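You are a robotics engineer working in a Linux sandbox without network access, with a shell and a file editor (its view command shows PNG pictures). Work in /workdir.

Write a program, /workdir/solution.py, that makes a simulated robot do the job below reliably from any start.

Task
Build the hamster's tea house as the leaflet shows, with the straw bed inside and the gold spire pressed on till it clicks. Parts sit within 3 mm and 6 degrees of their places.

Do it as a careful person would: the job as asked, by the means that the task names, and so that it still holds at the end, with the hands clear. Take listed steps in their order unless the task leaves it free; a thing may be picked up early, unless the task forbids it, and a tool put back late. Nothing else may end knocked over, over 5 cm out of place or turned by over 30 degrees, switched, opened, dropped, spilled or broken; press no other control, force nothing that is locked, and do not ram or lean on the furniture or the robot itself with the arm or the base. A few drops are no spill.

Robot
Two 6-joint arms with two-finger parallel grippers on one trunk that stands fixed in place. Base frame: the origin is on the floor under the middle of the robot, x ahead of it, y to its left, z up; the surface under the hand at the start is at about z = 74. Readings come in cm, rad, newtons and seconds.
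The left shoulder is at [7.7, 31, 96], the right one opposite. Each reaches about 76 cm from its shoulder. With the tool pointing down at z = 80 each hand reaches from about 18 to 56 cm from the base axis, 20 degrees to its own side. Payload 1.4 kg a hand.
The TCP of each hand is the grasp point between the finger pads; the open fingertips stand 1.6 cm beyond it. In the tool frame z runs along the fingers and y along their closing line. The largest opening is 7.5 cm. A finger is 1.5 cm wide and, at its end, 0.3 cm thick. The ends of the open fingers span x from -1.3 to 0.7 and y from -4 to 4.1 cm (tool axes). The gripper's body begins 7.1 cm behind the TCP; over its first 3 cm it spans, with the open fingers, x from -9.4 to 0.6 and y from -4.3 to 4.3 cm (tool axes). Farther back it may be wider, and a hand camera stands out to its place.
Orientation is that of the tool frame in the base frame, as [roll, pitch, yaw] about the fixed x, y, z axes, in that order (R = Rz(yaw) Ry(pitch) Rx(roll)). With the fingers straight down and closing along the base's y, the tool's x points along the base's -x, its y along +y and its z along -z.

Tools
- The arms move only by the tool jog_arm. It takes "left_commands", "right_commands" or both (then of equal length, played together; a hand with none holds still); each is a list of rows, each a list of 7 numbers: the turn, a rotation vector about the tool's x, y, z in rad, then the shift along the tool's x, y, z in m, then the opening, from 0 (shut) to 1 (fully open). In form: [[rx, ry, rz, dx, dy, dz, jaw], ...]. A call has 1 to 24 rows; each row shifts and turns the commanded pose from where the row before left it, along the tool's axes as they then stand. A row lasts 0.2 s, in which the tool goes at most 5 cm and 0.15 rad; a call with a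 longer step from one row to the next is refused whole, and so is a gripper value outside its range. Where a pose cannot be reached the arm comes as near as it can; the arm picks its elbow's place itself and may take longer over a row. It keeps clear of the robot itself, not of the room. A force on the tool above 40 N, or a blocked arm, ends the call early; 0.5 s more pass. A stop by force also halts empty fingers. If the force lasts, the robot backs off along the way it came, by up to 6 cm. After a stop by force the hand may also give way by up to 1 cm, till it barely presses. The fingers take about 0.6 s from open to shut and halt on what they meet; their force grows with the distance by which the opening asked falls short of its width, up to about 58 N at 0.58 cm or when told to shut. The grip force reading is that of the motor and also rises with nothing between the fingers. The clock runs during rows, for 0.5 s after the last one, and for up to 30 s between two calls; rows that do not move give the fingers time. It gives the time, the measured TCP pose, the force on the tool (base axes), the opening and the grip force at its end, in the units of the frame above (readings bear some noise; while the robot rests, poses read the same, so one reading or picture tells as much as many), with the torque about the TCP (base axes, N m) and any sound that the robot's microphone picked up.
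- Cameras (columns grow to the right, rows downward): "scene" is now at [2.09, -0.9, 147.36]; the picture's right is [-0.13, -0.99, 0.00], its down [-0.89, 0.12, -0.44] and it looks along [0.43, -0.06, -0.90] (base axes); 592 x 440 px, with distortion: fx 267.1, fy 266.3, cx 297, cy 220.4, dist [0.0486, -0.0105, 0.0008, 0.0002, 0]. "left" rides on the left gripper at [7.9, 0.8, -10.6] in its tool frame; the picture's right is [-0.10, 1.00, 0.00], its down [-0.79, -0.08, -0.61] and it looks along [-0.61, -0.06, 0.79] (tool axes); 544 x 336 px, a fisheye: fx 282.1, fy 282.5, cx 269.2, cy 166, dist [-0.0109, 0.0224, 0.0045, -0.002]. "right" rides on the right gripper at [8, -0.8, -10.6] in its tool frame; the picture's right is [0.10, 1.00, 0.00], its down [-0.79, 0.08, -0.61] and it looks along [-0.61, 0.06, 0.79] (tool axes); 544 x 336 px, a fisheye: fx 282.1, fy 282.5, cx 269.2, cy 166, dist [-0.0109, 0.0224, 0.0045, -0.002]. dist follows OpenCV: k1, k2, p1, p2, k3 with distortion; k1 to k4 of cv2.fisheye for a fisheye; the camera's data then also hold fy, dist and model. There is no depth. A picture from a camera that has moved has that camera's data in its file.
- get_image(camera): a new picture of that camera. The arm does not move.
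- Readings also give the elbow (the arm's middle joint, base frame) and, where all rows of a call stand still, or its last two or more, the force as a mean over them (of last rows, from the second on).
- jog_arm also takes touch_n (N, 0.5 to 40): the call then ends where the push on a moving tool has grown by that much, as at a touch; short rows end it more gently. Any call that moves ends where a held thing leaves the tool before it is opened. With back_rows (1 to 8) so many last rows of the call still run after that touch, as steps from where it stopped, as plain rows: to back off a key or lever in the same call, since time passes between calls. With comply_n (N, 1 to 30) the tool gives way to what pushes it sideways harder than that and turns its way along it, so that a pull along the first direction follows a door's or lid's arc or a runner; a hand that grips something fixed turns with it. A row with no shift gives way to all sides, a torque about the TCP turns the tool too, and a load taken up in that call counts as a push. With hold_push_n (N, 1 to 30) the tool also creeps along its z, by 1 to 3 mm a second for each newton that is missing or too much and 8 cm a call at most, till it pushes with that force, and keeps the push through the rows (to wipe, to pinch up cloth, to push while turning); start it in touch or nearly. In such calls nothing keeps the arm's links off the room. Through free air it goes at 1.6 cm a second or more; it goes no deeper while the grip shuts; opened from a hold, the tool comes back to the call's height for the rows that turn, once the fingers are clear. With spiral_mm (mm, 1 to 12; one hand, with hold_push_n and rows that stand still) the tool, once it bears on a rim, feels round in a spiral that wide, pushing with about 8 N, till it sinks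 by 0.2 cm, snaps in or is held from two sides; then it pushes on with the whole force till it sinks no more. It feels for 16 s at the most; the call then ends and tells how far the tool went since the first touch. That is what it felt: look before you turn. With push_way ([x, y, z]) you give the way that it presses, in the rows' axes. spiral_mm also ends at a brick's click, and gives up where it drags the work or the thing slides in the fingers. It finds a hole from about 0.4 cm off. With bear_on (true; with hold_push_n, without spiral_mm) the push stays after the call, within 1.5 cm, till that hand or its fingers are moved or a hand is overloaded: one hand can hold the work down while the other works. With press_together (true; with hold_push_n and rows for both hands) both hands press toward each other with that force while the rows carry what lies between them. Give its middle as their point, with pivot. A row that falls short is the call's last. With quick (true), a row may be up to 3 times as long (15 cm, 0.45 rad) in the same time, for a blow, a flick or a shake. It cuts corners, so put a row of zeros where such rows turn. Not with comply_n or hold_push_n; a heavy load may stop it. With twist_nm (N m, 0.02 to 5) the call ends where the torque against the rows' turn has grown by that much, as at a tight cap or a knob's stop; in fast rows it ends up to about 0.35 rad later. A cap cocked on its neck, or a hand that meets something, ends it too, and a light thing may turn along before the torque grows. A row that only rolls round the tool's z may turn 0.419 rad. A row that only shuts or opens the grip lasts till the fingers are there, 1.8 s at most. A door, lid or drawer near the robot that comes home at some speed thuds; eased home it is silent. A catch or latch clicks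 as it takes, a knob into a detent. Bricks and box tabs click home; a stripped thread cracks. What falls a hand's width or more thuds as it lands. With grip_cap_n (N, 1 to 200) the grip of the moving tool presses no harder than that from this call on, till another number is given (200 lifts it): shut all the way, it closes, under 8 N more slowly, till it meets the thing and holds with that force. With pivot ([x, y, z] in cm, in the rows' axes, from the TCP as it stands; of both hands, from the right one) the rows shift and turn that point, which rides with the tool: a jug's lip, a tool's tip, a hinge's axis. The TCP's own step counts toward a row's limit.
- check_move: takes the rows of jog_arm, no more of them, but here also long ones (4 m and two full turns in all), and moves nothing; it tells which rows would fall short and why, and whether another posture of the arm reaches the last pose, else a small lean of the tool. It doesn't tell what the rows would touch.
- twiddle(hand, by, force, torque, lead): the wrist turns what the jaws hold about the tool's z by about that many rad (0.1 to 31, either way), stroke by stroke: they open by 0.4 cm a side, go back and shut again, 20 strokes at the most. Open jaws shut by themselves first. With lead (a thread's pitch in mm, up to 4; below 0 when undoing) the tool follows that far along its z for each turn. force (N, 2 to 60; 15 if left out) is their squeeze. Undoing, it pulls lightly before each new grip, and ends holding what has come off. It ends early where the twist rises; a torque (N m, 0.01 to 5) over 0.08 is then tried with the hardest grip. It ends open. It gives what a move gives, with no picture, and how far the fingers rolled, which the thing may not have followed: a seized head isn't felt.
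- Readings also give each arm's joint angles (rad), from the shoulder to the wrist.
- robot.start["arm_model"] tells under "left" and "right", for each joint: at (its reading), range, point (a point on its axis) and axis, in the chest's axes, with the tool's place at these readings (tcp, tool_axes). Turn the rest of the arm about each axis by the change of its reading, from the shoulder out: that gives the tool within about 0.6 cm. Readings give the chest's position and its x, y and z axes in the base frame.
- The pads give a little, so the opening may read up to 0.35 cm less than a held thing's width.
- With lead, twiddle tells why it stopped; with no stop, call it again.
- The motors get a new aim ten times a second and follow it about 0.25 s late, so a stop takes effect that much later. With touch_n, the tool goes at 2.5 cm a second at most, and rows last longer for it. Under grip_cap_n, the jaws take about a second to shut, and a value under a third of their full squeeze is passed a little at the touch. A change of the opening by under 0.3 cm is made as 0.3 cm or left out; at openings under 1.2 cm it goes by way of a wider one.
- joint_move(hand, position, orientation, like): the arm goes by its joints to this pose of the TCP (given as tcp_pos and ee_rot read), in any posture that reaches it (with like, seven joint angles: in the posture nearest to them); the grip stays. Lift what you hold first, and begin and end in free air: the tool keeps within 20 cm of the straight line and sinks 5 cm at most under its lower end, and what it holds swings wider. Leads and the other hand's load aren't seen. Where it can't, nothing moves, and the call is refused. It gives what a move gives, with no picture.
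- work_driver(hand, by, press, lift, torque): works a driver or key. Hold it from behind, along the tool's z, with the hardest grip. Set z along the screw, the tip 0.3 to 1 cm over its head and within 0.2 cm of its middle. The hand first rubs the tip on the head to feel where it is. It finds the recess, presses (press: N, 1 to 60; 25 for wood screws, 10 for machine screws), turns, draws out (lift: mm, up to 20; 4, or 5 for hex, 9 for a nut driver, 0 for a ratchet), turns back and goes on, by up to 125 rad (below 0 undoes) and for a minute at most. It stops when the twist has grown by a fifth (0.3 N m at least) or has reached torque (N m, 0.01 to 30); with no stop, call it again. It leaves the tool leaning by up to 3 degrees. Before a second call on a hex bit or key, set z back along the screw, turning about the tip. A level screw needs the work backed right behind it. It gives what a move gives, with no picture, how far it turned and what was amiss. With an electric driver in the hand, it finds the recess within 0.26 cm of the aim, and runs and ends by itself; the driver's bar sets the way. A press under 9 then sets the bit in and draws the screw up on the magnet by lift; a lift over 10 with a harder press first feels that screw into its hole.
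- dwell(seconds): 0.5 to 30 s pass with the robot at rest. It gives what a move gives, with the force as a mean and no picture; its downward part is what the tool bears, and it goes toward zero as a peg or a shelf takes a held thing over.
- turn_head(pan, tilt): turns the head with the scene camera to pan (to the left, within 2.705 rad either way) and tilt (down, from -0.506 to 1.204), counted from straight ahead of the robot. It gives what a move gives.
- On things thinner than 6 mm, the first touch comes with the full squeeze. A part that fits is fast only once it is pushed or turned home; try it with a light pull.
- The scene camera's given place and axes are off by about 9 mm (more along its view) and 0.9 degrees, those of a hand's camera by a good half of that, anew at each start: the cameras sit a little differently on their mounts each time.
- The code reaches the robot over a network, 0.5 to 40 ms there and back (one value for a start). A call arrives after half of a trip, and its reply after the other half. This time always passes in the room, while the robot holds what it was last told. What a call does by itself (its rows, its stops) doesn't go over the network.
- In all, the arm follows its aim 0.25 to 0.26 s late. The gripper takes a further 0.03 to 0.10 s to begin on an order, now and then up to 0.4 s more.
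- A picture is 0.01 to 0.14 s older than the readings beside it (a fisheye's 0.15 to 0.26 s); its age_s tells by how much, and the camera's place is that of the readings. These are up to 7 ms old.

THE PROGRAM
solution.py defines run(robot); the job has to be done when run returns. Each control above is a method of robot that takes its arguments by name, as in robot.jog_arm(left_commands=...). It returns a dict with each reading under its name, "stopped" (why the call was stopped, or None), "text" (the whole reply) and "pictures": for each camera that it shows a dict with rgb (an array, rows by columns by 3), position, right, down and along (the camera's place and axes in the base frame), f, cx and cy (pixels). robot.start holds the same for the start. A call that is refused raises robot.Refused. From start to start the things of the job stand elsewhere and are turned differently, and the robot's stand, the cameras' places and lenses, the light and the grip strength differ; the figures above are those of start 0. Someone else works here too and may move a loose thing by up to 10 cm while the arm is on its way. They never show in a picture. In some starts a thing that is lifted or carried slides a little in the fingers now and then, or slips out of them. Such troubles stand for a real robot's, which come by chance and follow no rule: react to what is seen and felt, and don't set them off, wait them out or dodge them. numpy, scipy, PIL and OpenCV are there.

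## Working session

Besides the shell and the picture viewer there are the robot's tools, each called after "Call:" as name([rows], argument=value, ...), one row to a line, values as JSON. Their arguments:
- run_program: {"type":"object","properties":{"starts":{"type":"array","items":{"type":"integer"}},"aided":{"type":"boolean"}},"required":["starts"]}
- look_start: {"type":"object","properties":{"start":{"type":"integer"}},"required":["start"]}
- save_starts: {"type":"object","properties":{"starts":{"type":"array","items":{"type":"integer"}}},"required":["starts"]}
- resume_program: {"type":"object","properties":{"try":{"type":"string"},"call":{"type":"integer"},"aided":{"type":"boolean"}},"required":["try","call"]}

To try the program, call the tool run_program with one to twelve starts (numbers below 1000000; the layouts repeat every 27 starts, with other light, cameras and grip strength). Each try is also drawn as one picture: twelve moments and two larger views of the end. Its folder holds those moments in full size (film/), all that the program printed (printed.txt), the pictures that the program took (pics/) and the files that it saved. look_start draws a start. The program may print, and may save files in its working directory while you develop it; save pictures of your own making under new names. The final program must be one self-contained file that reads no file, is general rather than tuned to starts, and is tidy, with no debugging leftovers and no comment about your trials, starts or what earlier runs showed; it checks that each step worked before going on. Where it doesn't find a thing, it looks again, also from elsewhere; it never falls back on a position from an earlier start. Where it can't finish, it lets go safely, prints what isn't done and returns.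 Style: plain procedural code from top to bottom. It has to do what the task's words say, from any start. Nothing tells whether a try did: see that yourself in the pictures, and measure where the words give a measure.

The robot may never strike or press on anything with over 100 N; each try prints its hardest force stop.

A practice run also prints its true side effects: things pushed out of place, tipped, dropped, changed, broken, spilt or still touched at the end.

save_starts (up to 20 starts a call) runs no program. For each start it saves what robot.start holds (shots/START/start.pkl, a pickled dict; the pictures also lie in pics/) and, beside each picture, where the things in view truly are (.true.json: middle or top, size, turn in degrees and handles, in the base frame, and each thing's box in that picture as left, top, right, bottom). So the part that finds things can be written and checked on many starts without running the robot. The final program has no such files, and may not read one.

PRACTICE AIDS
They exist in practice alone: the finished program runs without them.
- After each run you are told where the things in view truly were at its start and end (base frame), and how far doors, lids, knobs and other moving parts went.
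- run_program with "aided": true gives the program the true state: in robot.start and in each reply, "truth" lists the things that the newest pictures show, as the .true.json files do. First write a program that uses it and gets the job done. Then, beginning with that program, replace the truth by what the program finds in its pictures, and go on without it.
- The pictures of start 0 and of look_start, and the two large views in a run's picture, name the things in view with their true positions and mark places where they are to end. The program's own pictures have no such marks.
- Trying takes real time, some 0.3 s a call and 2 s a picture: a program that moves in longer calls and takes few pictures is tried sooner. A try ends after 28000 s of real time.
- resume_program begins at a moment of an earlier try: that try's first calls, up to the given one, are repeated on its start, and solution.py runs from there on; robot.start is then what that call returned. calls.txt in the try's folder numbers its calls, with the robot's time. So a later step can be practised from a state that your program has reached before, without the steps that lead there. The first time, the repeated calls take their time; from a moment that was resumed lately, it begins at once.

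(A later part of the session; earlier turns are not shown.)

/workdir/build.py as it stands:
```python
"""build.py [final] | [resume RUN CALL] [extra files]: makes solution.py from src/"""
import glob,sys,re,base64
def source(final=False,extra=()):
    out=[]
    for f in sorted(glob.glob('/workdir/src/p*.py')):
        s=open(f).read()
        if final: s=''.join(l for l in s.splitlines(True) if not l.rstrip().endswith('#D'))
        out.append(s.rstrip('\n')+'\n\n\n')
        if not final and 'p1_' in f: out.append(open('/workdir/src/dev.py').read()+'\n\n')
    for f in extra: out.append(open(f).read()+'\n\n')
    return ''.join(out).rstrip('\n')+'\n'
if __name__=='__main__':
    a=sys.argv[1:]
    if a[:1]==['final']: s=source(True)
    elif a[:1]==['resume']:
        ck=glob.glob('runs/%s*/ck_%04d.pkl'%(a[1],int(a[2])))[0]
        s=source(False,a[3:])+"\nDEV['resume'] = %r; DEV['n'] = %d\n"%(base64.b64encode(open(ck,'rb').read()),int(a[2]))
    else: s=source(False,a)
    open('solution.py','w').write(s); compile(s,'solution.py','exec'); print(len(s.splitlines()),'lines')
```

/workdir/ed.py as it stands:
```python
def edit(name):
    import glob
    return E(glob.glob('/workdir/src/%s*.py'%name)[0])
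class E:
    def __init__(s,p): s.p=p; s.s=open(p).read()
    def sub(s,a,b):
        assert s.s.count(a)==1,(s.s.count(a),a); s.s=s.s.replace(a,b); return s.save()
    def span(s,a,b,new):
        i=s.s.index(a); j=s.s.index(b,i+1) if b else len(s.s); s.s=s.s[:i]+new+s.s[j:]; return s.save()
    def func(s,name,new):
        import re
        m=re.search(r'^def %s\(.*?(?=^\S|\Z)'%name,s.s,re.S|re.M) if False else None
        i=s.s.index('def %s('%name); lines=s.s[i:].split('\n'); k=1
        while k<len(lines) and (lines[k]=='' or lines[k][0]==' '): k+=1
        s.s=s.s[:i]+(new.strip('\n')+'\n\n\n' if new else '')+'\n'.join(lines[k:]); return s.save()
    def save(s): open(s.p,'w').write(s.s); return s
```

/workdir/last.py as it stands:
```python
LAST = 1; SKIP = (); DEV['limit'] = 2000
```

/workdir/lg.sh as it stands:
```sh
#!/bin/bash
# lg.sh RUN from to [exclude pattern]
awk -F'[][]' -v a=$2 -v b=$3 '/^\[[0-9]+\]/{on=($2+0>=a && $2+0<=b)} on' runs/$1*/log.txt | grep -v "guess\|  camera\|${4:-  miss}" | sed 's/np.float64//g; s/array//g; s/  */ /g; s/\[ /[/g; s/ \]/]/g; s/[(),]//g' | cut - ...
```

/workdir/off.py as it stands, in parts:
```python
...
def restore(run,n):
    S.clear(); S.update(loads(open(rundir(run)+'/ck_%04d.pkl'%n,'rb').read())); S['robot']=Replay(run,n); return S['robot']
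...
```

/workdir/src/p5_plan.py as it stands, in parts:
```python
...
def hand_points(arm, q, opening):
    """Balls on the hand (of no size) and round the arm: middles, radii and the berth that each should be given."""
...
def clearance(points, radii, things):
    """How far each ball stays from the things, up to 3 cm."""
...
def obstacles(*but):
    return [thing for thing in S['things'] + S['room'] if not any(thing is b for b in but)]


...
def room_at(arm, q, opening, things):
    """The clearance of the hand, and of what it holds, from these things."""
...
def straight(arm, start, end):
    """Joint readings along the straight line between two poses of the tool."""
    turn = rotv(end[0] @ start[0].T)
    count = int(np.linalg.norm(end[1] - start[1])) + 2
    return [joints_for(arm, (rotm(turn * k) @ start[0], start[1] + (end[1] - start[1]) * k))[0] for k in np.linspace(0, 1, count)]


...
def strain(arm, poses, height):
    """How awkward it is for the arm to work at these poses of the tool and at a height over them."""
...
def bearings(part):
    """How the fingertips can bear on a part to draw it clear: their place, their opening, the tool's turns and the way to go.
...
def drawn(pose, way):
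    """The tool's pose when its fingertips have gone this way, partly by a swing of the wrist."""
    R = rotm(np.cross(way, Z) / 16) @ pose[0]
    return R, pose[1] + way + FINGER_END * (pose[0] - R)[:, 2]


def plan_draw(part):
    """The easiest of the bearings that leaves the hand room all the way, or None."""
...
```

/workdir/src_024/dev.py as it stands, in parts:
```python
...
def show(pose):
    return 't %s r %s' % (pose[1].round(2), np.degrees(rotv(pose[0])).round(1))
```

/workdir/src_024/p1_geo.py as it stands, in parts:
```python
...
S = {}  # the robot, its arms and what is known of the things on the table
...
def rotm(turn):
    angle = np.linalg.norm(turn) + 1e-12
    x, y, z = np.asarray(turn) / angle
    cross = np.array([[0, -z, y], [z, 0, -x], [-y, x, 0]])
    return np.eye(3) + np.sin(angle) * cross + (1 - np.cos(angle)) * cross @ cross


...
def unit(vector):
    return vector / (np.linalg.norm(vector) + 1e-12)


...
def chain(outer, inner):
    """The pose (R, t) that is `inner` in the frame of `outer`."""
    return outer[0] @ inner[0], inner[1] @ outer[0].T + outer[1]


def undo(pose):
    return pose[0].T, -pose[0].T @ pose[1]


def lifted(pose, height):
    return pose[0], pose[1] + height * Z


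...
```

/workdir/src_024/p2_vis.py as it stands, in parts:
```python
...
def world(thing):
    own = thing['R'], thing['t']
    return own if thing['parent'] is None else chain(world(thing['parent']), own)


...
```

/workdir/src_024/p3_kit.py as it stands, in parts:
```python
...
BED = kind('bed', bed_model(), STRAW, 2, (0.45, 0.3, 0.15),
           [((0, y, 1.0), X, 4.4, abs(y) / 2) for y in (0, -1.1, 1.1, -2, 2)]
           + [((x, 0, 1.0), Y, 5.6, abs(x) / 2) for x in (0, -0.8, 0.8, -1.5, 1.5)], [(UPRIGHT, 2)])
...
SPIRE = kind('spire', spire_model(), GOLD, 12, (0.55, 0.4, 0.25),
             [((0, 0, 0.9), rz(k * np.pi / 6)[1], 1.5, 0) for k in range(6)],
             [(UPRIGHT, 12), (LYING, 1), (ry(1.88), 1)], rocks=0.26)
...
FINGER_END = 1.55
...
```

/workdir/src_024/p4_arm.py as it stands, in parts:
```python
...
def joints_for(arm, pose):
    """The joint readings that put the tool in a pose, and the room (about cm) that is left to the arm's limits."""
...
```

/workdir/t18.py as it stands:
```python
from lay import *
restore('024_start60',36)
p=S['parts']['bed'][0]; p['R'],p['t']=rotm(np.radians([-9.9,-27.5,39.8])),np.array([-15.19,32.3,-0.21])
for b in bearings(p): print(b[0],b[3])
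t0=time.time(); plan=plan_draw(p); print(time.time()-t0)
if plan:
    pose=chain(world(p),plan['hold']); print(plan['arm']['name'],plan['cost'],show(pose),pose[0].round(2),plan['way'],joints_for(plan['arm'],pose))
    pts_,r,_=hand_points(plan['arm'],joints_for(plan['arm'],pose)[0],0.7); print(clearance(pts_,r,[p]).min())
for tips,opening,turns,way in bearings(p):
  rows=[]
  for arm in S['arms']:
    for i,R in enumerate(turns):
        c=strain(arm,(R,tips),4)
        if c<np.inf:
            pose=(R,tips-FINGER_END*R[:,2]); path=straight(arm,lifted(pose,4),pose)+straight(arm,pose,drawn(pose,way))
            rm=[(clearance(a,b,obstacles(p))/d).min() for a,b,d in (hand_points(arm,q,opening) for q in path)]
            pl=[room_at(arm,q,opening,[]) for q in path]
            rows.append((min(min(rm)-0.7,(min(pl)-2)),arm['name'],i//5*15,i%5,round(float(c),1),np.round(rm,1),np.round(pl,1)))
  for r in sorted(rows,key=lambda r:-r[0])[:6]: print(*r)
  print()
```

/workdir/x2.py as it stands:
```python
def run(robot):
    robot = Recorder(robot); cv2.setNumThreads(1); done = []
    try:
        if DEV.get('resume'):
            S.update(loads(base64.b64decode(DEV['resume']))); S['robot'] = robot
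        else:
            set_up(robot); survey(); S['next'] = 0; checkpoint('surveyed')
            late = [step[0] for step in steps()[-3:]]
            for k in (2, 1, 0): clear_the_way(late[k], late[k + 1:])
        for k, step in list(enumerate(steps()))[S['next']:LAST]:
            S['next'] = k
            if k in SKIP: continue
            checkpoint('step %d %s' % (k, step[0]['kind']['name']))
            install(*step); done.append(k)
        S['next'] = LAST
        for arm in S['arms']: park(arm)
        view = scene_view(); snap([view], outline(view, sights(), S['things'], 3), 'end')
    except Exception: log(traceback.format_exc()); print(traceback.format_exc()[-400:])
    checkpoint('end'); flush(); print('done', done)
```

```bash
cd /workdir && python3 - <<'EOF'
from ed import edit
e=edit('p5')
e.sub("for lean in (0, 0.2, 0.3, 0.4, 0.5)]","for lean in np.arange(0, 0.6, 0.05)]")
e.sub('partly by a swing of the wrist','by a swing under the palm')
e.sub("np.cross(way, Z) / 16","np.cross(way, Z) / 8")
e.sub("- 1.3 * inward, 0.7, turns, inward * (0.8 + 1.4 / (inward @ uphill))","- 1.2 * inward, 0.7, turns, inward * (0.7 + 1.4 / (inward @ uphill))")
EOF
sed -i 's/i\/\/5\*15,i%5/i\/\/12*15,i%12/' t18.py; python3 t18.py; python3 build.py x2.py last.py
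```

```text
[-17.75  30.03  -0.58] [ 1.89  1.85 -0.  ]
[-17.76  35.38  -0.64] [ 1.84 -2.44 -0.  ]
1.9753663539886475
-0.4595084642107331 left 0 9 1.8 [2.8 2.8 2.1 1.8 1.5 1.5 1.5 1.4 1.3 0.2] [2.5 2.5 2.5 2.5 2.5 2.6 2.6 2.3 2.1 1.9]
-0.5463811892893702 left 180 9 4.7 [2.8 2.8 2.1 1.8 1.5 1.5 1.5 1.4 1.5 0.4] [2.5 2.5 2.5 2.5 2.5 2.6 2.6 2.3 1.9 1.5]
-0.5729203679086177 left 180 10 3.9 [2.4 2.3 1.7 1.2 1.  1.  1.  0.9 0.9 0.1] [3.  3.  3.  3.  3.  3.  3.  3.  2.8 2.4]
-0.6473780937285767 left 195 7 5.5 [2.6 1.5 1.  0.7 0.5 0.1 0.1 0.4 0.8 0.8] [2.4 2.4 2.4 2.4 2.4 2.5 2.5 2.3 2.2 2.1]
-0.7093883622328419 left 0 10 1.1 [ 2.4  2.3  1.7  1.2  1.   1.   1.   0.9  0.7 -0. ] [3.  3.  3.  3.  3.  3.  3.  3.  3.  2.9]
-0.7523683772053452 left 195 8 4.7 [ 2.   1.   0.7  0.1  0.1 -0.  -0.  -0.1  0.3  0.7] [3.  3.  3.  3.  3.  3.  3.  3.  3.  2.9]

-0.36397416853113884 left 180 9 5.0 [2.8 2.7 2.1 1.7 1.5 1.5 1.5 1.4 1.3 0.3] [2.5 2.5 2.5 2.5 2.6 2.6 2.6 2.5 2.5 2.8]
-0.4567992331719921 left 180 8 5.8 [3.2 3.  2.6 2.  2.  2.  2.  1.6 0.6] [1.6 1.6 1.6 1.6 1.6 1.6 1.5 1.6 1.9]
-0.5853723726666087 left 180 10 4.2 [2.4 2.2 1.7 1.1 1.  1.  1.  0.9 0.8 0.1] [3. 3. 3. 3. 3. 3. 3. 3. 3. 3.]
-0.6766822070252182 left 345 8 3.8 [2.  1.2 0.7 0.6 0.  0.  0.5 0.8 1. ] [1.9 1.9 1.9 2.  2.  2.  1.8 1.6 1.5]
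-0.7212262018619029 left 0 8 4.6 [ 3.2  3.   2.6  2.   2.   2.   2.   2.  -0. ] [1.6 1.6 1.6 1.7 1.7 1.7 1.5 1.4 1.3]
-0.7422999409885099 left 345 9 3.1 [ 1.4  0.8  0.7  0.1 -0.  -0.  -0.  -0.   0.3  0.5] [2.8 2.9 2.9 2.9 2.9 2.9 2.9 2.7 2.5 2.4]

2098 lines
```

```bash
cd /workdir && python3 - <<'EOF'
from ed import edit
e=edit('p5')
e.sub("""                found.append((t + 0.5 * R[:, 2] + side - 1.2 * inward, 0.7, turns, inward * (0.7 + 1.4 / (inward @ uphill))))""",
"""                tips = t + 0.1 * R[:, 2] + side - 1.3 * inward
                found.append((tips, 0.4, turns, inward * (0.7 + 1.4 / (inward @ uphill)) + (0.3 - tips[2]) * Z))""")
e.sub("np.cross(way, Z) / 8","np.cross(way, Z) / 10")
EOF
python3 t18.py; python3 build.py x2.py last.py
```

```text
[-17.63  29.96  -0.93] [1.89 1.85 1.23]
[-17.62  35.46  -0.99] [ 1.84 -2.44  1.29]
0.8529284000396729
left 14.589331393894398 t [-16.96  29.96   0.47] r [ 113.  -113.   -25.9] [[-0.   -0.9  -0.43]
 [-1.   -0.    0.  ]
 [ 0.    0.43 -0.9 ]] [1.89 1.85 1.23] (array([-0.2 ,  0.42,  2.46,  0.68, -0.09,  1.86]), np.float64(3.8879005536207067))
-0.4699654507158285
0.4003530014141812 left 180 9 4.6 [2.6 2.3 1.9 1.3 1.3 1.3 1.3 1.1 1.4 1.1] [2.7 2.7 2.8 2.8 2.8 2.8 2.8 2.8 2.8 2.7]
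-0.14040787712052405 left 0 9 1.7 [2.6 2.3 1.9 1.3 1.3 1.3 1.3 1.1 0.8 0.6] [2.7 2.7 2.8 2.8 2.8 2.8 2.8 2.9 2.9 3. ]
-0.14698923653354412 left 180 10 3.8 [2.2 1.5 1.3 0.8 0.8 0.8 0.6 0.9 0.7] [3. 3. 3. 3. 3. 3. 3. 3. 3.]
-0.20712851421724565 left 180 8 5.5 [3.  2.9 2.4 1.9 1.9 1.9 1.9 1.7 1.9 1.7] [1.8 1.8 1.8 1.8 1.9 1.9 1.9 1.9 1.9 1.8]
-0.20920204159380518 left 0 8 2.5 [3.  2.9 2.4 1.9 1.9 1.9 1.9 1.7 1.4 1.2] [1.8 1.8 1.8 1.8 1.8 1.9 1.9 1.9 2.  2.1]
-0.27112155498660684 left 195 6 6.3 [2.8 1.6 1.  0.9 0.9 0.4 0.4 0.6 0.8 2. ] [1.7 1.7 1.8 1.8 1.8 1.8 1.8 1.9 2.1 2.2]

0.41921623664256824 left 195 7 5.7 [2.8 2.4 1.8 1.8 1.3 1.3 1.3 1.2 1.3 1.1] [2.7 2.7 2.7 2.7 2.7 2.8 2.8 2.9 3.  3. ]
0.39607625496439325 left 0 9 3.7 [2.6 2.2 1.9 1.3 1.3 1.3 1.3 1.1 1.3 1.1] [2.8 2.8 2.8 2.9 2.9 2.9 2.9 3.  3.  3. ]
0.19391728620726523 left 180 9 4.9 [2.6 2.2 1.9 1.3 1.3 1.3 1.3 1.1 0.9 1.1] [2.8 2.8 2.8 2.8 2.8 2.8 2.8 3.  3.  3. ]
-0.12730407349047823 left 0 8 4.5 [3.  2.8 2.4 1.8 1.8 1.8 1.8 1.7 1.8 1.7] [1.9 1.9 1.9 1.9 1.9 1.9 1.9 2.  2.1 2.3]
-0.15032787805850745 left 0 10 2.9 [2.2 1.7 1.5 0.8 0.8 0.8 0.8 0.5 0.7 0.6] [3. 3. 3. 3. 3. 3. 3. 3. 3. 3.]
-0.1592630173066948 left 195 8 4.9 [2.2 1.9 1.4 1.4 1.  1.  1.  0.8 0.8 0.5] [3. 3. 3. 3. 3. 3. 3. 3. 3. 3.]

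2099 lines
```

```bash
cd /workdir && python3 - <<'EOF'
from ed import edit
e=edit('p5')
e.span("            if inward @ uphill > 0.45:","    return found\n\n\ndef drawn","""            for run_up in (1.4, 1.7, 2.0) if inward @ uphill > 0.45 else ():
                tips = t + 0.3 * R[:, 2] + side - run_up * inward + 0.6 * unit(uphill - (inward @ uphill) * inward)
                found.append((tips, 0.4, turns, inward * (run_up - 0.8 + 1.4 / (inward @ uphill)) + (0.3 - tips[2]) * Z))
""")
e.func('plan_draw','''def plan_draw(part):
    """The easiest of the bearings that leaves the hand room all the way, or None."""
    def fits(arm, path, things):
        least = 0.1 if part['kind'] is SPIRE and opening < 1 else 0.7
        return all((clearance(points, radii, things) / berth).min() > least and room_at(arm, q, opening, []) > 2
                   for q in path for points, radii, berth in [hand_points(arm, q, opening)])

    for tips, opening, turns, way in bearings(part):
        options = [(strain(arm, (R, tips), 4) + 100 * (1 + R[2, 2]), arm, (R, tips - FINGER_END * R[:, 2]))
                   for arm in free_arms() for R in turns]
        for cost, arm, pose in sorted((option for option in options if option[0] < np.inf), key=lambda option: option[0]):
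            if (fits(arm, straight(arm, pose, lifted(pose, 4)), obstacles() if part['kind'] is BED else obstacles(part))
                    and fits(arm, straight(arm, pose, drawn(pose, way)), obstacles(part))):
                return dict(arm=arm, hold=chain(undo(world(part)), pose), opening=opening, way=way, cost=cost, seat=world(part))
    return None
''')
EOF
cat > t18.py <<'EOF'
from lay import *
restore('024_start60',36)
p=S['parts']['bed'][0]
for r,t in (([-9.9,-27.5,39.8],[-15.19,32.3,-0.21]),([-10.2,-28.9,40.2],[-15.16,32.34,-0.08]),([-7.9,-28.1,39.7],[-15.12,32.42,-0.07]),([-9.3,-25,42.3],[-15.44,32.43,-0.27])):
  p['R'],p['t']=rotm(np.radians(r)),np.array(t)
  t0=time.time(); plan=plan_draw(p); print(time.time()-t0)
  if plan:
    pose=chain(world(p),plan['hold']); print(plan['arm']['name'],plan['cost'],show(pose),pose[0].round(2).tolist(),plan['way'],joints_for(plan['arm'],pose))
    pts_,r,_=hand_points(plan['arm'],joints_for(plan['arm'],pose)[0],0.7); print(clearance(pts_,r,[p]).min())
EOF
python3 t18.py
```

```text
4.685120105743408
left 11.76978750677451 t [-17.13  36.38   0.64] r [  99.3 -129.5  -17.6] [[-0.24, -0.91, -0.34], [-0.97, 0.26, 0.0], [0.09, 0.33, -0.94]] [ 2.14 -2.84  1.11] (array([0.09, 0.36, 2.53, 0.59, 0.03, 1.32]), np.float64(9.45441517385401))
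0.25531289382558997
4.624680042266846
left 11.746276781230979 t [-17.11  36.41   0.74] r [  99.3 -129.5  -17.6] [[-0.24, -0.91, -0.34], [-0.97, 0.26, 0.0], [0.09, 0.33, -0.94]] [ 2.16 -2.85  1.02] (array([0.1 , 0.35, 2.53, 0.6 , 0.03, 1.32]), np.float64(9.482972226643183))
0.22075529863859078
4.905543327331543
2.2630929946899414
left 11.515584770344013 t [-17.29  29.07   0.68] r [-113.  -113.    25.9] [[0.0, 0.9, -0.43], [1.0, 0.0, 0.0], [-0.0, -0.43, -0.9]] [2.2  2.29 1.02] (array([-0.6 ,  0.48,  2.32,  0.7 , -0.25, -0.91]), np.float64(13.65516029223321))
0.07205529194793825
```

```bash
cd /workdir && cat > t19.py <<'EOF'
from lay import *
restore('024_start60',36)
p=S['parts']['bed'][0]; p['R'],p['t']=rotm(np.radians([-7.9,-28.1,39.7])),np.array([-15.12,32.42,-0.07])
def mn(arm,path,things): 
    o=[]
    for q in path:
        a,b,d=hand_points(arm,q,0.4); c=clearance(a,b,things)/d; o.append(c.min())
    return round(min(o),1)
for tips,opening,turns,way in bearings(p):
  rows=[]; print(tips,way)
  for arm in S['arms']:
    for i,R in enumerate(turns):
        c=strain(arm,(R,tips),4)
        if c<np.inf and i//12 in (0,1,2,23,22,10,11,12,13,14) and i%12>4:
            pose=(R,tips-FINGER_END*R[:,2]); a=straight(arm,lifted(pose,4),pose); b=straight(arm,pose,drawn(pose,way))
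            v=[mn(arm,a,[p]),mn(arm,a,obstacles(p)),mn(arm,b,obstacles(p))]; pl=[round(min(room_at(arm,q,opening,[]) for q in x),1) for x in (a,b)]
            rows.append((round(min(min(v)-0.7,(min(pl)-2)),2),arm['name'],i//12*15,i%12,round(float(c),1),np.array(v),np.array(pl)))
  for r in sorted(rows,key=lambda r:-r[0])[:3]: print('   ',*r)
EOF
python3 t19.py
```

```text
[-17.3   29.59  -0.66] [1.73 1.68 0.96]
    -0.9 left 345 7 2.1 [-0.  -0.1 -0.2] [1.8 1.9]
    -1.0 left 345 8 1.4 [-0.2 -0.1 -0.3] [2.8 2.8]
    -1.1 left 345 6 2.9 [ 0.1 -0.1 -0.2] [0.9 1. ]
[-17.52  29.38  -0.66] [1.95 1.89 0.96]
    -0.9 left 0 7 2.9 [0.  2.3 1.7] [1.1 1.1]
    -0.9 left 345 7 2.2 [ 0.7 -0.2 -0.2] [1.4 1.4]
    -0.9 left 345 8 1.4 [ 0.4 -0.2 -0.2] [2.3 2.4]
[-17.73  29.17  -0.66] [2.16 2.1  0.96]
    -0.1 left 0 9 1.4 [0.8 1.5 0.6] [2.5 2.6]
    -0.4 left 0 8 2.2 [0.9 2.  1.2] [1.6 1.6]
    -0.7 left 0 10 0.7 [ 0.4  1.  -0. ] [3. 3.]
[-17.25  36.03  -0.59] [ 1.93 -2.56  0.89]
    -0.5 left 210 7 4.6 [0.3 0.2 0.2] [3.  1.5]
    -0.6 left 195 5 7.1 [0.1 2.  1.2] [1.6 1.7]
    -0.9 left 195 6 6.2 [-0.2  1.8  1. ] [2.5 2.6]
[-17.43  36.27  -0.59] [ 2.11 -2.8   0.89]
    0.0 left 195 6 6.4 [0.7 2.1 0.9] [2.2 2.2]
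    -0.1 left 195 7 5.5 [0.6 1.6 0.7] [3. 3.]
    -0.2 left 195 8 4.7 [0.5 1.  0.5] [3. 3.]
[-17.61  36.51  -0.59] [ 2.29 -3.03  0.89]
    0.0 left 195 7 5.6 [1.3 1.8 0.7] [2.7 2.8]
    -0.2 left 195 6 6.5 [1.7 2.4 0.9] [1.8 1.9]
    -0.2 left 195 8 4.8 [0.9 1.3 0.5] [3. 3.]
```

```bash
cd /workdir && python3 - <<'EOF'
from ed import edit
e=edit('p5')
e.sub("least = 0.1 if part['kind'] is SPIRE and opening < 1 else 0.7","least = 0.5 if part['kind'] is BED else 0.7 if opening > 1 else 0.1")
e.sub("for run_up in (1.4, 1.7, 2.0) if","for run_up in (1.7, 2.0) if")
EOF
python3 t18.py; echo "LAST = 1; SKIP = (); DEV['limit'] = 1500" > last.py; python3 build.py x2.py last.py
```

```text
1.6805591583251953
left 11.379964742812232 t [-17.13  29.04   0.64] r [-113.  -113.    25.9] [[0.0, 0.9, -0.43], [1.0, 0.0, 0.0], [-0.0, -0.43, -0.9]] [2.25 2.2  1.05] (array([-0.6 ,  0.49,  2.31,  0.71, -0.25, -0.92]), np.float64(13.790671998075341))
0.038005105089227165
1.5412869453430176
left 11.318549649425915 t [-17.05  29.05   0.73] r [-113.  -113.    25.9] [[0.0, 0.9, -0.43], [1.0, 0.0, 0.0], [-0.0, -0.43, -0.9]] [2.22 2.24 0.96] (array([-0.6 ,  0.49,  2.31,  0.71, -0.25, -0.92]), np.float64(13.857322091030522))
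0.0008146887129418801
1.5666046142578125
left 11.384444487080431 t [-17.06  29.17   0.74] r [-113.  -113.    25.9] [[0.0, 0.9, -0.43], [1.0, 0.0, 0.0], [-0.0, -0.43, -0.9]] [2.16 2.1  0.96] (array([-0.59,  0.49,  2.31,  0.71, -0.25, -0.92]), np.float64(13.792465004206589))
0.08122644567069548
1.574803113937378
left 11.515584770344013 t [-17.29  29.07   0.68] r [-113.  -113.    25.9] [[0.0, 0.9, -0.43], [1.0, 0.0, 0.0], [-0.0, -0.43, -0.9]] [2.2  2.29 1.02] (array([-0.6 ,  0.48,  2.32,  0.7 , -0.25, -0.91]), np.float64(13.65516029223321))
0.07205529194793825
2101 lines
```

Call:
run_program(starts=[60,87,73,91])

```text
start 60: the program ran to its end; ended at 322 s after 134 calls; force stops 0; side effects: none; picture: runs/025_start60/film.png
truly, at the start (base frame, cm): straw bed block middle [21.8, 23.3, 76.1], turned 127.0 degrees; grooved corner post middle [49.1, 9.0, 80.3], turned -90.0 degrees; grooved corner post middle [49.1, 14.8, 80.3], turned -90.0 degrees; grooved corner post middle [49.1, 20.6, 80.3], turned -90.0 degrees; grooved corner post middle [49.1, 26.4, 80.3], turned -90.0 degrees; paper-paned wall middle [42.5, 21.0, 79.2], turned -90.0 degrees; round-window wall middle [29.1, 13.5, 79.2], turned -90.0 degrees; round-window wall middle [29.1, 24.5, 79.2], turned -90.0 degrees; doorway wall middle [36.5, 12.5, 79.2], turned -90.0 degrees; wide lower roof middle [43.5, -29.0, 77.1], turned -90.0 degrees; red upper storey middle [43.1, -45.0, 77.5], turned -49.0 degrees; pointed top roof middle [26.5, -22.9, 78.2], turned 10.0 degrees; veranda railing middle [34.8, -41.5, 77.5], turned -90.0 degrees; veranda railing middle [29.3, -41.5, 77.5], turned -90.0 degrees; gold roof spire middle [53.8, -33.6, 74.6], turned -144.0 degrees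; tea house floor middle [37.3, -9.0, 76.4], turned -90.0 degrees
truly, at the end (base frame, cm): straw bed block middle [21.8, 23.3, 76.1], turned 127.0 degrees; grooved corner post middle [49.1, 9.0, 80.3], turned -90.0 degrees; grooved corner post middle [49.1, 14.8, 80.3], turned -90.0 degrees; grooved corner post middle [49.1, 20.6, 80.3], turned -90.0 degrees; grooved corner post middle [49.1, 26.4, 80.3], turned -90.0 degrees; paper-paned wall middle [42.5, 21.0, 79.2], turned -90.0 degrees; round-window wall middle [29.1, 13.5, 79.2], turned -90.0 degrees; round-window wall middle [29.1, 24.5, 79.2], turned -90.0 degrees; doorway wall middle [36.5, 12.5, 79.2], turned -90.0 degrees; wide lower roof middle [43.5, -29.0, 77.1], turned -90.0 degrees; red upper storey middle [43.1, -45.0, 77.5], turned -49.0 degrees; pointed top roof middle [26.5, -22.9, 78.2], turned 10.0 degrees; veranda railing middle [34.8, -41.5, 77.5], turned -90.0 degrees; veranda railing middle [29.3, -41.5, 77.5], turned -90.0 degrees; gold roof spire middle [53.8, -33.6, 74.6], turned -144.0 degrees; tea house floor middle [37.3, -9.0, 76.4], turned -90.0 degrees
28, in bring
    arm = pick(part, seats)
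  File "solution.py", line 1702, in pick
    plan = approach(part, seats)
  File "solution.py", line 1644, in approach
    travel(arm, lifted(planned, 4))
    ~~~~~~^^^^^^^^^^^^^^^^^^^^^^^^^
  File "solution.py", line 1053, in travel
    raise Trouble('the %s arm was stopped on its way' % arm['name'])
<run_path>.Trouble: the left arm was stopped on its way

done []

start 87: the program ran to its end; ended at 336 s after 141 calls; force stops 0; side effects: none; picture: runs/025_start87/film.png
truly, at the start (base frame, cm): straw bed block middle [21.8, 23.3, 76.1], turned 127.0 degrees; grooved corner post middle [49.1, 9.0, 80.3], turned -90.0 degrees; grooved corner post middle [49.1, 14.8, 80.3], turned -90.0 degrees; grooved corner post middle [49.1, 20.6, 80.3], turned -90.0 degrees; grooved corner post middle [49.1, 26.4, 80.3], turned -90.0 degrees; paper-paned wall middle [42.5, 21.0, 79.2], turned -90.0 degrees; round-window wall middle [29.1, 13.5, 79.2], turned -90.0 degrees; round-window wall middle [29.1, 24.5, 79.2], turned -90.0 degrees; doorway wall middle [36.5, 12.5, 79.2], turned -90.0 degrees; wide lower roof middle [43.5, -29.0, 77.1], turned -90.0 degrees; red upper storey middle [43.1, -45.0, 77.5], turned -48.0 degrees; pointed top roof middle [26.5, -22.9, 78.2], turned 10.0 degrees; veranda railing middle [34.8, -41.5, 77.5], turned -90.0 degrees; veranda railing middle [29.3, -41.5, 77.5], turned -90.0 degrees; gold roof spire middle [53.8, -33.6, 74.6], turned -144.0 degrees; tea house floor middle [37.3, -9.0, 76.4], turned -90.0 degrees
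truly, at the end (base frame, cm): straw bed block middle [21.8, 23.3, 76.1], turned 127.0 degrees; grooved corner post middle [49.1, 9.0, 80.3], turned -90.0 degrees; grooved corner post middle [49.1, 14.8, 80.3], turned -90.0 degrees; grooved corner post middle [49.1, 20.6, 80.3], turned -90.0 degrees; grooved corner post middle [49.1, 26.4, 80.3], turned -90.0 degrees; paper-paned wall middle [42.5, 21.0, 79.2], turned -90.0 degrees; round-window wall middle [29.1, 13.5, 79.2], turned -90.0 degrees; round-window wall middle [29.1, 24.5, 79.2], turned -90.0 degrees; doorway wall middle [36.5, 12.5, 79.2], turned -90.0 degrees; wide lower roof middle [43.5, -29.0, 77.1], turned -90.0 degrees; red upper storey middle [43.1, -45.0, 77.5], turned -48.0 degrees; pointed top roof middle [26.5, -22.9, 78.2], turned 10.0 degrees; veranda railing middle [34.8, -41.5, 77.5], turned -90.0 degrees; veranda railing middle [29.3, -41.5, 77.5], turned -90.0 degrees; gold roof spire middle [53.8, -33.6, 74.6], turned -144.0 degrees; tea house floor middle [37.3, -9.0, 76.4], turned -90.0 degrees
28, in bring
    arm = pick(part, seats)
  File "solution.py", line 1702, in pick
    plan = approach(part, seats)
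  File "solution.py", line 1644, in approach
    travel(arm, lifted(planned, 4))
    ~~~~~~^^^^^^^^^^^^^^^^^^^^^^^^^
  File "solution.py", line 1053, in travel
    raise Trouble('the %s arm was stopped on its way' % arm['name'])
<run_path>.Trouble: the left arm was stopped on its way

done []

start 73: the program ran to its end; ended at 1304 s after 881 calls; force stops 0; side effects: house spire on the floor; picture: runs/025_start73/film.png
truly, at the start (base frame, cm): straw bed block middle [60.5, -10.0, 76.3], turned -90.0 degrees; grooved corner post middle [59.1, 14.0, 80.3], turned -90.0 degrees; grooved corner post middle [59.1, 19.8, 80.3], turned -90.0 degrees; grooved corner post middle [59.1, 25.6, 80.3], turned -90.0 degrees; grooved corner post middle [59.1, 31.4, 80.3], turned -90.0 degrees; paper-paned wall middle [52.5, 26.0, 79.2], turned -90.0 degrees; round-window wall middle [39.1, 18.5, 79.2], turned -90.0 degrees; round-window wall middle [39.1, 29.5, 79.2], turned -90.0 degrees; doorway wall middle [46.5, 17.5, 79.2], turned -90.0 degrees; wide lower roof middle [53.5, -24.0, 77.1], turned -90.0 degrees; red upper storey middle [58.8, -37.5, 77.5], turned -94.0 degrees; pointed top roof middle [37.1, -17.6, 78.2], turned 171.0 degrees; veranda railing middle [44.8, -36.5, 77.5], turned -90.0 degrees; veranda railing middle [39.3, -36.5, 77.5], turned -90.0 degrees; gold roof spire middle [31.5, -9.8, 74.6], turned -6.0 degrees; tea house floor middle [47.3, -4.0, 76.4], turned -90.0 degrees
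truly, at the end (base frame, cm): straw bed block middle [60.5, -10.0, 76.3], turned -90.0 degrees; grooved corner post middle [59.1, 14.0, 80.3], turned -90.0 degrees; grooved corner post middle [59.1, 19.8, 80.3], turned -90.0 degrees; grooved corner post middle [59.1, 25.6, 80.3], turned -90.0 degrees; grooved corner post middle [59.1, 31.4, 80.3], turned -90.0 degrees; paper-paned wall middle [52.5, 26.0, 79.2], turned -90.0 degrees; round-window wall middle [39.1, 18.5, 79.2], turned -90.0 degrees; round-window wall middle [39.1, 29.5, 79.2], turned -90.0 degrees; doorway wall middle [46.5, 17.5, 79.2], turned -90.0 degrees; wide lower roof middle [53.5, -24.0, 77.1], turned -90.0 degrees; red upper storey middle [58.8, -37.5, 77.5], turned -94.0 degrees; pointed top roof middle [37.1, -17.6, 78.2], turned 171.0 degrees; veranda railing middle [44.8, -36.5, 77.5], turned -90.0 degrees; veranda railing middle [39.3, -36.5, 77.5], turned -90.0 degrees; tea house floor middle [47.3, -4.0, 76.4], turned -90.0 degrees; tea house kit board middle [47.3, -4.0, 75.4], turned -90.0 degrees
^^^^^^^^
  File "solution.py", line 2028, in bring
    arm = pick(part, seats)
  File "solution.py", line 1702, in pick
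    plan = approach(part, seats)
  File "solution.py", line 1636, in approach
    locate(part)
    ~~~~~~^^^^^^
  File "solution.py", line 1588, in locate
    raise Trouble('the %s is nowhere to be seen' % part['kind']['name'])
<run_path>.Trouble: the spire is nowhere to be seen

done []

start 91: the program ran to its end; ended at 277 s after 203 calls; force stops 0; side effects: none; picture: runs/025_start91/film.png
truly, at the start (base frame, cm): straw bed block middle [28.5, 16.5, 76.3], turned -63.0 degrees; grooved corner post middle [54.1, 24.0, 80.3], turned -90.0 degrees; grooved corner post middle [54.1, 29.8, 80.3], turned -90.0 degrees; grooved corner post middle [54.1, 35.6, 80.3], turned -90.0 degrees; grooved corner post middle [54.1, 41.4, 80.3], turned -90.0 degrees; paper-paned wall middle [47.5, 36.0, 79.2], turned -90.0 degrees; round-window wall middle [34.1, 28.5, 79.2], turned -90.0 degrees; round-window wall middle [34.1, 39.5, 79.2], turned -90.0 degrees; doorway wall middle [41.5, 27.5, 79.2], turned -90.0 degrees; wide lower roof middle [48.5, -14.0, 77.1], turned -90.0 degrees; red upper storey middle [47.2, -34.0, 77.2], turned -25.0 degrees; pointed top roof middle [33.8, -10.5, 78.2], turned -90.0 degrees; veranda railing middle [39.8, -26.5, 77.5], turned -90.0 degrees; veranda railing middle [34.3, -26.5, 77.5], turned -90.0 degrees; gold roof spire middle [26.1, -1.6, 74.7], turned -85.0 degrees
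truly, at the end (base frame, cm): straw bed block middle [43.8, 6.1, 77.5], turned -90.0 degrees; grooved corner post middle [54.1, 24.0, 80.3], turned -90.0 degrees; grooved corner post middle [54.1, 29.8, 80.3], turned -90.0 degrees; grooved corner post middle [54.1, 35.6, 80.3], turned -90.0 degrees; grooved corner post middle [54.1, 41.4, 80.3], turned -90.0 degrees; paper-paned wall middle [47.5, 36.0, 79.2], turned -90.0 degrees; round-window wall middle [34.1, 28.5, 79.2], turned -90.0 degrees; round-window wall middle [34.1, 39.5, 79.2], turned -90.0 degrees; doorway wall middle [41.5, 27.5, 79.2], turned -90.0 degrees; wide lower roof middle [48.5, -14.0, 77.1], turned -90.0 degrees; red upper storey middle [47.2, -34.1, 77.2], turned -25.0 degrees; pointed top roof middle [33.8, -10.5, 78.2], turned -90.0 degrees; veranda railing middle [39.8, -26.5, 77.5], turned -90.0 degrees; veranda railing middle [34.3, -26.5, 77.5], turned -90.0 degrees; gold roof spire middle [30.2, -1.9, 76.4], turned 46.0 degrees
done [0]
```

```bash
cd /workdir && ./lg.sh 025_start60 36 62 'miss \|widen' 330 | head -24; echo; ./lg.sh 025_start73 24 260 'miss \|widen\|follow\|lower \| look ' 170 | head -70
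```

```text
[37] look ['left' 0.84 [-0.21 -0.32 0.16 -0.81 -0.27 0.25]]
[37] find bed 0.78 t [-15.22 32.41 -0.46] r [1.6 -21.7 37.9]
[37] plan left 13.41 open 0.40 lean 28.65 t [-17.34 29.32 0.41] r [-111.2 -111.2 28.4] to t [-15.22 32.41 -0.46] r [1.6 -21.7 37.9] 
[38] STOP left None ["left hand out of reach approached as far as the arm can: row 15 row 15: the arm would meet the robot's body; short by 0.9 cm and 0.0 rad"]
[40] STOP left None ["left hand out of reach approached as far as the arm can: row 5 row 5: the arm would meet the robot's body; short by 1.1 cm and 0.0 rad"]
[42] STOP left None ["left hand out of reach approached as far as the arm can: row 5 row 5: the arm would meet the robot's body; short by 1.1 cm and 0.0 rad"]
[43] TROUBLE the left arm was stopped on its way
[44] left follow 20 dq [1. 1. 2. -2. 1. -2.] t [-11.24 53.75 23.2]
[45] find bed 0.49 t [-15.3 32.31 -0.1] r [-3.8 -28. 14.8]
[46] left follow 11 dq [2. -1. -0. 2. 1. 3.] t [-15.12 32.51 12.28]
[50] look ['left' 0.86 [-0.01 -0.01 -0.01 0.01 0.04 -0.04]]
[50] find bed 0.76 t [-15.18 32.37 -0.07] r [-7.7 -27.8 39.9]
[50] plan left 11.53 open 0.40 lean 25.78 t [-17.12 29.12 0.74] r [-113. -113. 25.9] to t [-15.18 32.37 -0.07] r [-7.7 -27.8 39.9] 
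[51] STOP left None ["left hand out of reach approached as far as the arm can: row 15 row 15: the arm would meet the robot's body; short by 0.8 cm and 0.0 rad"]
[53] STOP left None ["left hand out of reach approached as far as the arm can: row 5 row 5: the arm would meet the robot's body; short by 0.9 cm and 0.0 rad"]
[55] STOP left None ["left hand out of reach approached as far as the arm can: row 5 row 5: the arm would meet the robot's body; short by 0.9 cm and 0.0 rad"]
[56] TROUBLE the left arm was stopped on its way
[57] left follow 20 dq [-5. 0. -2. -2. 5. -2.] t [-11.09 53.73 23.32]
[58] find bed 0.52 t [-15.24 32.23 -0.1] r [-6.3 -23.6 30.1]
[59] left follow 11 dq [-1. 2. 0. -0. 0. 1.] t [-15.02 32.36 12.22]

[24] ===== surveyed robot t 40.70 real 42.19 cpu 6.01
[25] find spire 0.40 t [-15.57 -7.09 -0.67] r [-88.8 64.2 39.9]
[30] find spire 0.74 t [-15.99 -7.26 -0.64] r [-76.2 86. 55.7]
[30] hemmed in spire True
[32] find spire 0.39 t [-15.6 -7.08 -0.69] r [-91. 52.2 26.5]
[37] find spire 0.80 t [-15.99 -7.27 -0.64] r [-76.4 85.9 55.8]
[37] plan right 0.03 open 1.10 lean 0.00 t [-15.92 -6.65 1.01] r [119.7 -134.5 0.] to t [-15.99 -7.27 -0.64] r [-76.4 85.9 55.8] 
[42] part spire 0.89 [0.01 -0.04 0. -0.01 -0.01 -0.4] t [-15.99 -7.31 -0.64] r [-76.1 86.1 55.5]
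[42] find spire 0.83 t [-16. -7.31 -0.64] r [-76.1 86. 55.5]
[45] part spire 0.76 [-0.05 0.01 0. -0.02 -0. 1.31] t [-16.01 -7.3 -0.64] r [-77.3 85.3 56.3]
[65] astride [0.14 0.05 -0.55 0.02 -0.02 0.] [0.6 2.2 2.2]
[70] drawn [0.13 0.07 -0.57 0.03 -0.03 0.] [-0.3 1.3 1.4]
[75] drawn [0.14 0.07 -0.58 0.03 -0.04 0.] [-0.5 0.6 2.8]
[80] drawn [0.15 0.08 -0.59 0.04 -0.04 0.] [0.0 1.6 1.3]
[85] drawn [0.25 -0.1 -0.62 0.03 -0.07 0.01] [-0.9 0.3 2.0]
[90] drawn [0.29 -0.18 -0.48 -0.01 -0.05 0.01] [-0.4 -0.8 2.9]
[95] drawn [0.28 -0.1 -0.6 0.01 -0.06 0.01] [0.8 0.1 1.0]
[100] part spire 0.74 [0.73 -0.09 -0. -0.02 0.01 -0.39] t [-15.98 -7.31 -0.64] r [-76.9 85.6 56.1]
[100] find spire 0.84 t [-15.97 -7.33 -0.5] r [-98.5 58.2 31.2]
[102] find spire 0.37 t [-15.67 -7.04 -0.96] r [-69.6 69.1 69.6]
[107] find spire 0.77 t [-15.96 -7.26 -0.6] r [-89.7 71.7 43.9]
[107] plan right 0.03 open 0.70 lean 0.00 t [-15.91 -6.65 1.12] r [-121.2 133.1 -0.] to t [-15.96 -7.26 -0.6] r [-89.7 71.7 43.9] 
[112] part spire 0.81 [0.01 -0.05 0.05 1.19 -0.57 -1.23] t [-15.99 -7.31 -0.58] r [-88. 71.4 43.2]
[112] find spire 0.82 t [-15.99 -7.3 -0.64] r [-76.3 85.9 55.7]
[112] plan right 0.03 open 1.10 lean 0.00 t [-15.91 -6.68 1.01] r [119.6 -134.5 0.] to t [-15.99 -7.3 -0.64] r [-92.4 60.8 36.2] 
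[117] part spire 0.77 [-0.03 -0.01 0. -0. 0. 0.09] t [-16.01 -7.31 -0.64] r [-92.4 60.8 36.3]
[120] part spire 0.85 [0. 0.01 0. -0.04 0.02 0.9] t [-15.99 -7.3 -0.63] r [-93. 60.1 36.9]
[142] astride [-0.13 -0.14 -0.51 0.01 -0.01 0.] [0.4 2.4 2.5]
[147] drawn [-0.14 -0.11 -0.53 0.02 -0.01 0.] [-0.1 1.4 1.4]
[152] drawn [-0.15 -0.15 -0.54 0.03 -0.03 0.] [1.9 2.5 1.7]
[157] drawn [-0.03 -0.34 -0.46 -0.01 -0.01 0.01] [-0.6 0.1 2.9]
[162] drawn [-0.02 -0.28 -0.52 0.02 -0.05 0.01] [2.6 3.0 2.2]
[167] drawn [0.03 -0.35 -0.59 0.03 -0.08 0.02] [3.6 2.6 1.6]
[172] drawn [0. -0.27 -0.56 0.01 -0.07 -0.] [2.3 1.8 2.5]
[177] part spire 0.82 [0.71 -0.1 -0. -0.08 -0. -0.89] t [-16. -7.31 -0.63] r [-92.6 60.8 36.2]
[177] find spire 0.87 t [-15.98 -7.35 -0.46] r [-96.9 58.7 33.3]
[179] find spire 0.39 t [-15.56 -7.02 -0.65] r [-87.2 70.1 46.8]
[184] find spire 0.78 t [-15.99 -7.24 -0.64] r [-76.5 85.8 55.9]
[184] plan right 0.03 open 1.10 lean 0.00 t [-15.92 -6.62 1.01] r [119.8 -134.3 -0.] to t [-15.99 -7.24 -0.64] r [-76.5 85.8 55.9] 
[189] part spire 0.86 [-0. -0.06 0. -0.04 -0.01 -0.55] t [-16.01 -7.29 -0.64] r [-76. 86.1 55.5]
[189] find spire 0.85 t [-16.01 -7.29 -0.64] r [-75.8 86.3 55.2]
[192] part spire 0.71 [-0.06 -0. 0. 0.01 0.01 2.44] t [-16. -7.3 -0.64] r [-77.9 85. 56.8]
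[214] astride [-0.17 -0.17 -0.56 0.03 -0.01 -0.] [0.6 1.3 2.9]
[219] drawn [-0.26 -0.15 -0.56 0.03 -0.04 0.01] [1.5 2.4 3.1]
[224] drawn [-0.18 -0.16 -0.54 -0. -0.01 0.01] [2.3 0.5 1.4]
[229] drawn [-0.17 -0.16 -0.57 0.02 -0.04 0.01] [2.7 2.6 2.7]
[234] drawn [-0.13 -0.12 -0.59 0.03 -0.05 0.01] [-0.2 1.0 2.4]
[239] drawn [-0.02 -0.12 -0.59 0.03 -0.05 0.01] [-1.2 -0.8 2.5]
[244] drawn [0. -0.13 -0.6 0.03 -0.05 0.01] [-0.6 -1.9 1.6]
[249] part spire 0.74 [0.72 -0.08 -0. -0.02 -0. -0.47] t [-15.98 -7.3 -0.64] r [-77.5 85.3 56.5]
[249] find spire 0.83 t [-15.98 -7.31 -0.49] r [-98.3 60.2 32.1]
[251] find spire 0.38 t [-15.69 -7.01 -0.64] r [-69.8 89.6 51.]
[256] find spire 0.77 t [-15.97 -7.27 -0.64] r [-77.4 85.2 56.5]
[256] plan right 0.03 open 0.70 lean 0.00 t [-15.91 -6.65 1.17] r [121.1 -133.2 -0.] to t [-15.97 -7.27 -0.64] r [-77.4 85.2 56.5] 
```

```bash
cd /workdir && ./lg.sh 025_start73 256 620 'miss \|widen\|follow\|lower \| look \|drawn' 170 | grep -v "part spire" | head -60; grep drawn runs/025_start91/log.txt | head; grep "plan\|astride" runs/025_start91/log.txt | head -5 | cut -c1-200
```

```text
[256] find spire 0.77 t [-15.97 -7.27 -0.64] r [-77.4 85.2 56.5]
[256] plan right 0.03 open 0.70 lean 0.00 t [-15.91 -6.65 1.17] r [121.1 -133.2 -0.] to t [-15.97 -7.27 -0.64] r [-77.4 85.2 56.5] 
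[261] find spire 0.82 t [-15.98 -7.29 -0.64] r [-77.2 85.3 56.3]
[290] astride [0.18 0.23 -0.05 0.01 -0.02 -0.] [0.6 -1.2 -0.4]
[321] find spire 0.83 t [-16.59 -7.51 -0.64] r [-75.8 86.3 55.2]
[323] find spire 0.27 t [-16.18 -5.05 -0.96] r [80.5 61.2 -80.5]
[328] find spire 0.84 t [-16.57 -7.48 -0.64] r [-76.4 85.8 55.8]
[328] plan right 0.03 open 1.40 lean 0.00 t [-16.5 -6.87 0.77] r [119.7 -134.4 -0.] to t [-16.57 -7.48 -0.64] r [-76.4 85.8 55.8] 
[333] find spire 0.85 t [-16.6 -7.5 -0.64] r [-74.8 86.9 54.5]
[358] astride [-0.09 -0.05 0.04 -0.01 -0.02 0.01] [1.0 0.4 -2.0]
[374] find spire 0.49 t [-17.44 -4.97 -0.6] r [-80.7 83.8 58.3]
[374] plan right 1.37 open 2.70 lean 4.18 t [-17.41 -4.21 0.41] r [-122.7 127.5 4.5] to t [-9.13 10.87 0.74] r [-35.2 84.9 35.2] 0.0 0.0
[379] find spire 0.00 t [-17.44 -4.97 -0.6] r [-80.7 83.8 58.3]
[381] find spire 0.12 t [-21. 10.25 -1.7] r [0. 0. 15.]
[386] find spire 0.00 t [-17.44 -4.97 -0.6] r [-80.7 83.8 58.3]
[391] find spire 0.16 t [0.2 -8.47 2.02] r [-130.9 -40.6 103.9]
[397] find spire 0.21 t [-0.8 23.72 0.74] r [69.3 69.2 -69.3]
[402] find spire 0.00 t [-17.44 -4.97 -0.6] r [-80.7 83.8 58.3]
[407] find spire 0.25 t [11.11 21.85 1.06] r [-81.5 82.6 59.5]
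[412] find spire 0.32 t [-1.13 23.25 0.74] r [68.9 69.5 -68.9]
[417] find spire 0.23 t [12.28 -6.99 2.24] r [-0. 107.6 24.9]
[422] find spire 0.56 t [-0.52 -9.76 0.73] r [-14.5 89.1 14.6]
[427] find spire 0.00 t [-0.52 -9.76 0.73] r [-14.5 89.1 14.6]
[432] find spire 0.43 t [6.18 -22.67 3.26] r [-144.8 1.6 105.7]
[437] find spire 0.40 t [12.84 18.46 0.73] r [-111.4 28.1 111.5]
[442] find spire 0.32 t [-1.17 22.6 1.06] r [-82.1 82.1 59.9]
[447] find spire 0.37 t [4.08 -22.7 2.94] r [4.8 90. -4.7]
[452] find spire 0.30 t [11.51 30.9 0.73] r [68.6 69.7 -68.6]
[452] TROUBLE the spire is nowhere to be seen
[455] find spire 0.12 t [-20.84 10.22 -1.7] r [0. 0. 15.]
[460] find spire 0.34 t [10.88 21.54 1.05] r [-44.5 100.6 32.5]
[465] find spire 0.44 t [12.83 27.22 0.74] r [-119.2 15.9 119.2]
[470] find spire 0.24 t [-0.04 -8.5 2.06] r [-144.6 2. 105.6]
[475] find spire 0.00 t [-0.52 -9.76 0.73] r [-14.5 89.1 14.6]
[480] find spire 0.00 t [-0.52 -9.76 0.73] r [-14.5 89.1 14.6]
[485] find spire 0.37 t [-8.06 -31.47 0.74] r [81.4 60.6 -81.4]
[490] find spire 0.20 t [-0.8 23.72 0.74] r [69.3 69.2 -69.3]
[495] find spire 0.38 t [6.64 -22.95 3.26] r [-145. 1. 105.9]
[500] find spire 0.31 t [5.9 -22.89 2.94] r [-60.3 74.6 60.3]
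[505] find spire 0.42 t [-8.05 25.09 0.74] r [70. 68.8 -70.]
[510] find spire 0.36 t [-1.19 22.95 1.06] r [82.4 81.9 -60.2]
[515] find spire 0.29 t [10.99 30.58 1.06] r [55. 96.7 -40.2]
[520] find spire 0.29 t [-0.8 22.38 1.06] r [-94.3 73. 68.8]
[520] TROUBLE the spire is nowhere to be seen
[523] find spire 0.25 t [-21.55 9.58 -0.64] r [-41.7 101.5 30.4]
[528] find spire 0.34 t [-8.34 -1.46 0.74] r [-79.2 62.3 79.2]
[533] find spire 0.00 t [-21.55 9.58 -0.64] r [-41.7 101.5 30.4]
[538] find spire 0.00 t [-21.55 9.58 -0.64] r [-41.7 101.5 30.4]
[544] find spire 0.22 t [-2.2 -8.45 1.74] r [-0. 90. 0.]
[549] find spire 0.00 t [-21.55 9.58 -0.64] r [-41.7 101.5 30.4]
[554] find spire 0.18 t [10.62 33.31 1.06] r [-27.9 105. 20.4]
[559] find spire 0.00 t [-21.55 9.58 -0.64] r [-41.7 101.5 30.4]
[564] find spire 0.32 t [-2.12 19.23 1.8] r [-57.7 75.9 57.7]
[569] find spire 0.34 t [5.7 -23.2 3.27] r [-26.2 105.4 19.1]
[574] find spire 0.28 t [5.87 -23.08 2.94] r [-70. 68.8 70.]
[579] find spire 0.44 t [-8.04 25.18 0.74] r [70.2 68.7 -70.2]
[584] find spire 0.38 t [-1.23 22.19 1.06] r [-82.1 82.1 60.]
[589] find spire 0.14 t [11.17 26.02 1.06] r [28.1 104.9 -20.5]
[594] find spire 0.34 t [-1.17 22.44 1.06] r [-82.7 81.7 60.4]
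[594] TROUBLE the spire is nowhere to be seen
[69] drawn [ 0.01  0.04 -0.08  0.01 -0.03 -0.01] [0.8, -0.2, 0.2]
[74] drawn [ 0.19 -0.13 -0.05  0.01 -0.03 -0.01] [-0.4, -1.1, -0.8]
[77] drawn [ 0.21 -0.07 -0.05  0.01 -0.03 -0.01] [1.1, -0.9, -0.3]
[80] drawn [ 0.38  0.03 -0.03  0.01 -0.04 -0.01] [0.1, -0.5, 0.5]
[83] drawn [ 0.83  0.13 -0.03  0.02 -0.07 -0.01] [0.6, -0.9, 1.0]
[84] drawn [ 0.83  0.13 -0.03  0.02 -0.07 -0.01] [0.6, -0.9, 1.0]
[37] plan left 0.01 open 1.40 lean 0.00 t [-16.29  -6.62   0.77] r [-118.3 -135.7    0. ] to t [-16.38  -6.01  -0.64] r [ 75.3  86.5 -55. ] ()
[43] plan left 0.01 open 1.40 lean 0.00 t [-16.31  -6.68   0.77] r [122.  132.4  -0. ] to t [-16.36  -6.03  -0.96] r [ 65.8  71.5 -65.8] ()
[68] astride [ 0.01  0.04 -0.08  0.01 -0.03 -0.01] [0.8, -0.2, 0.2]
[89] plan left 1.47 open 2.70 lean 7.45 t [-17.23  -6.92   0.32] r [117.3 128.9  -7.6] to t [-13.13  -6.87   0.74] r [ 35.2  84.9 -35.2] (0.0, 0.0)
[129] plan left 0.21 open 6.60 lean 0.03 t [-14.63  10.09   2.1 ] r [ 94.  153.5   0. ] to t [1.5 0.  1.2] r [0. 0. 0.] (0.3, 0)
```

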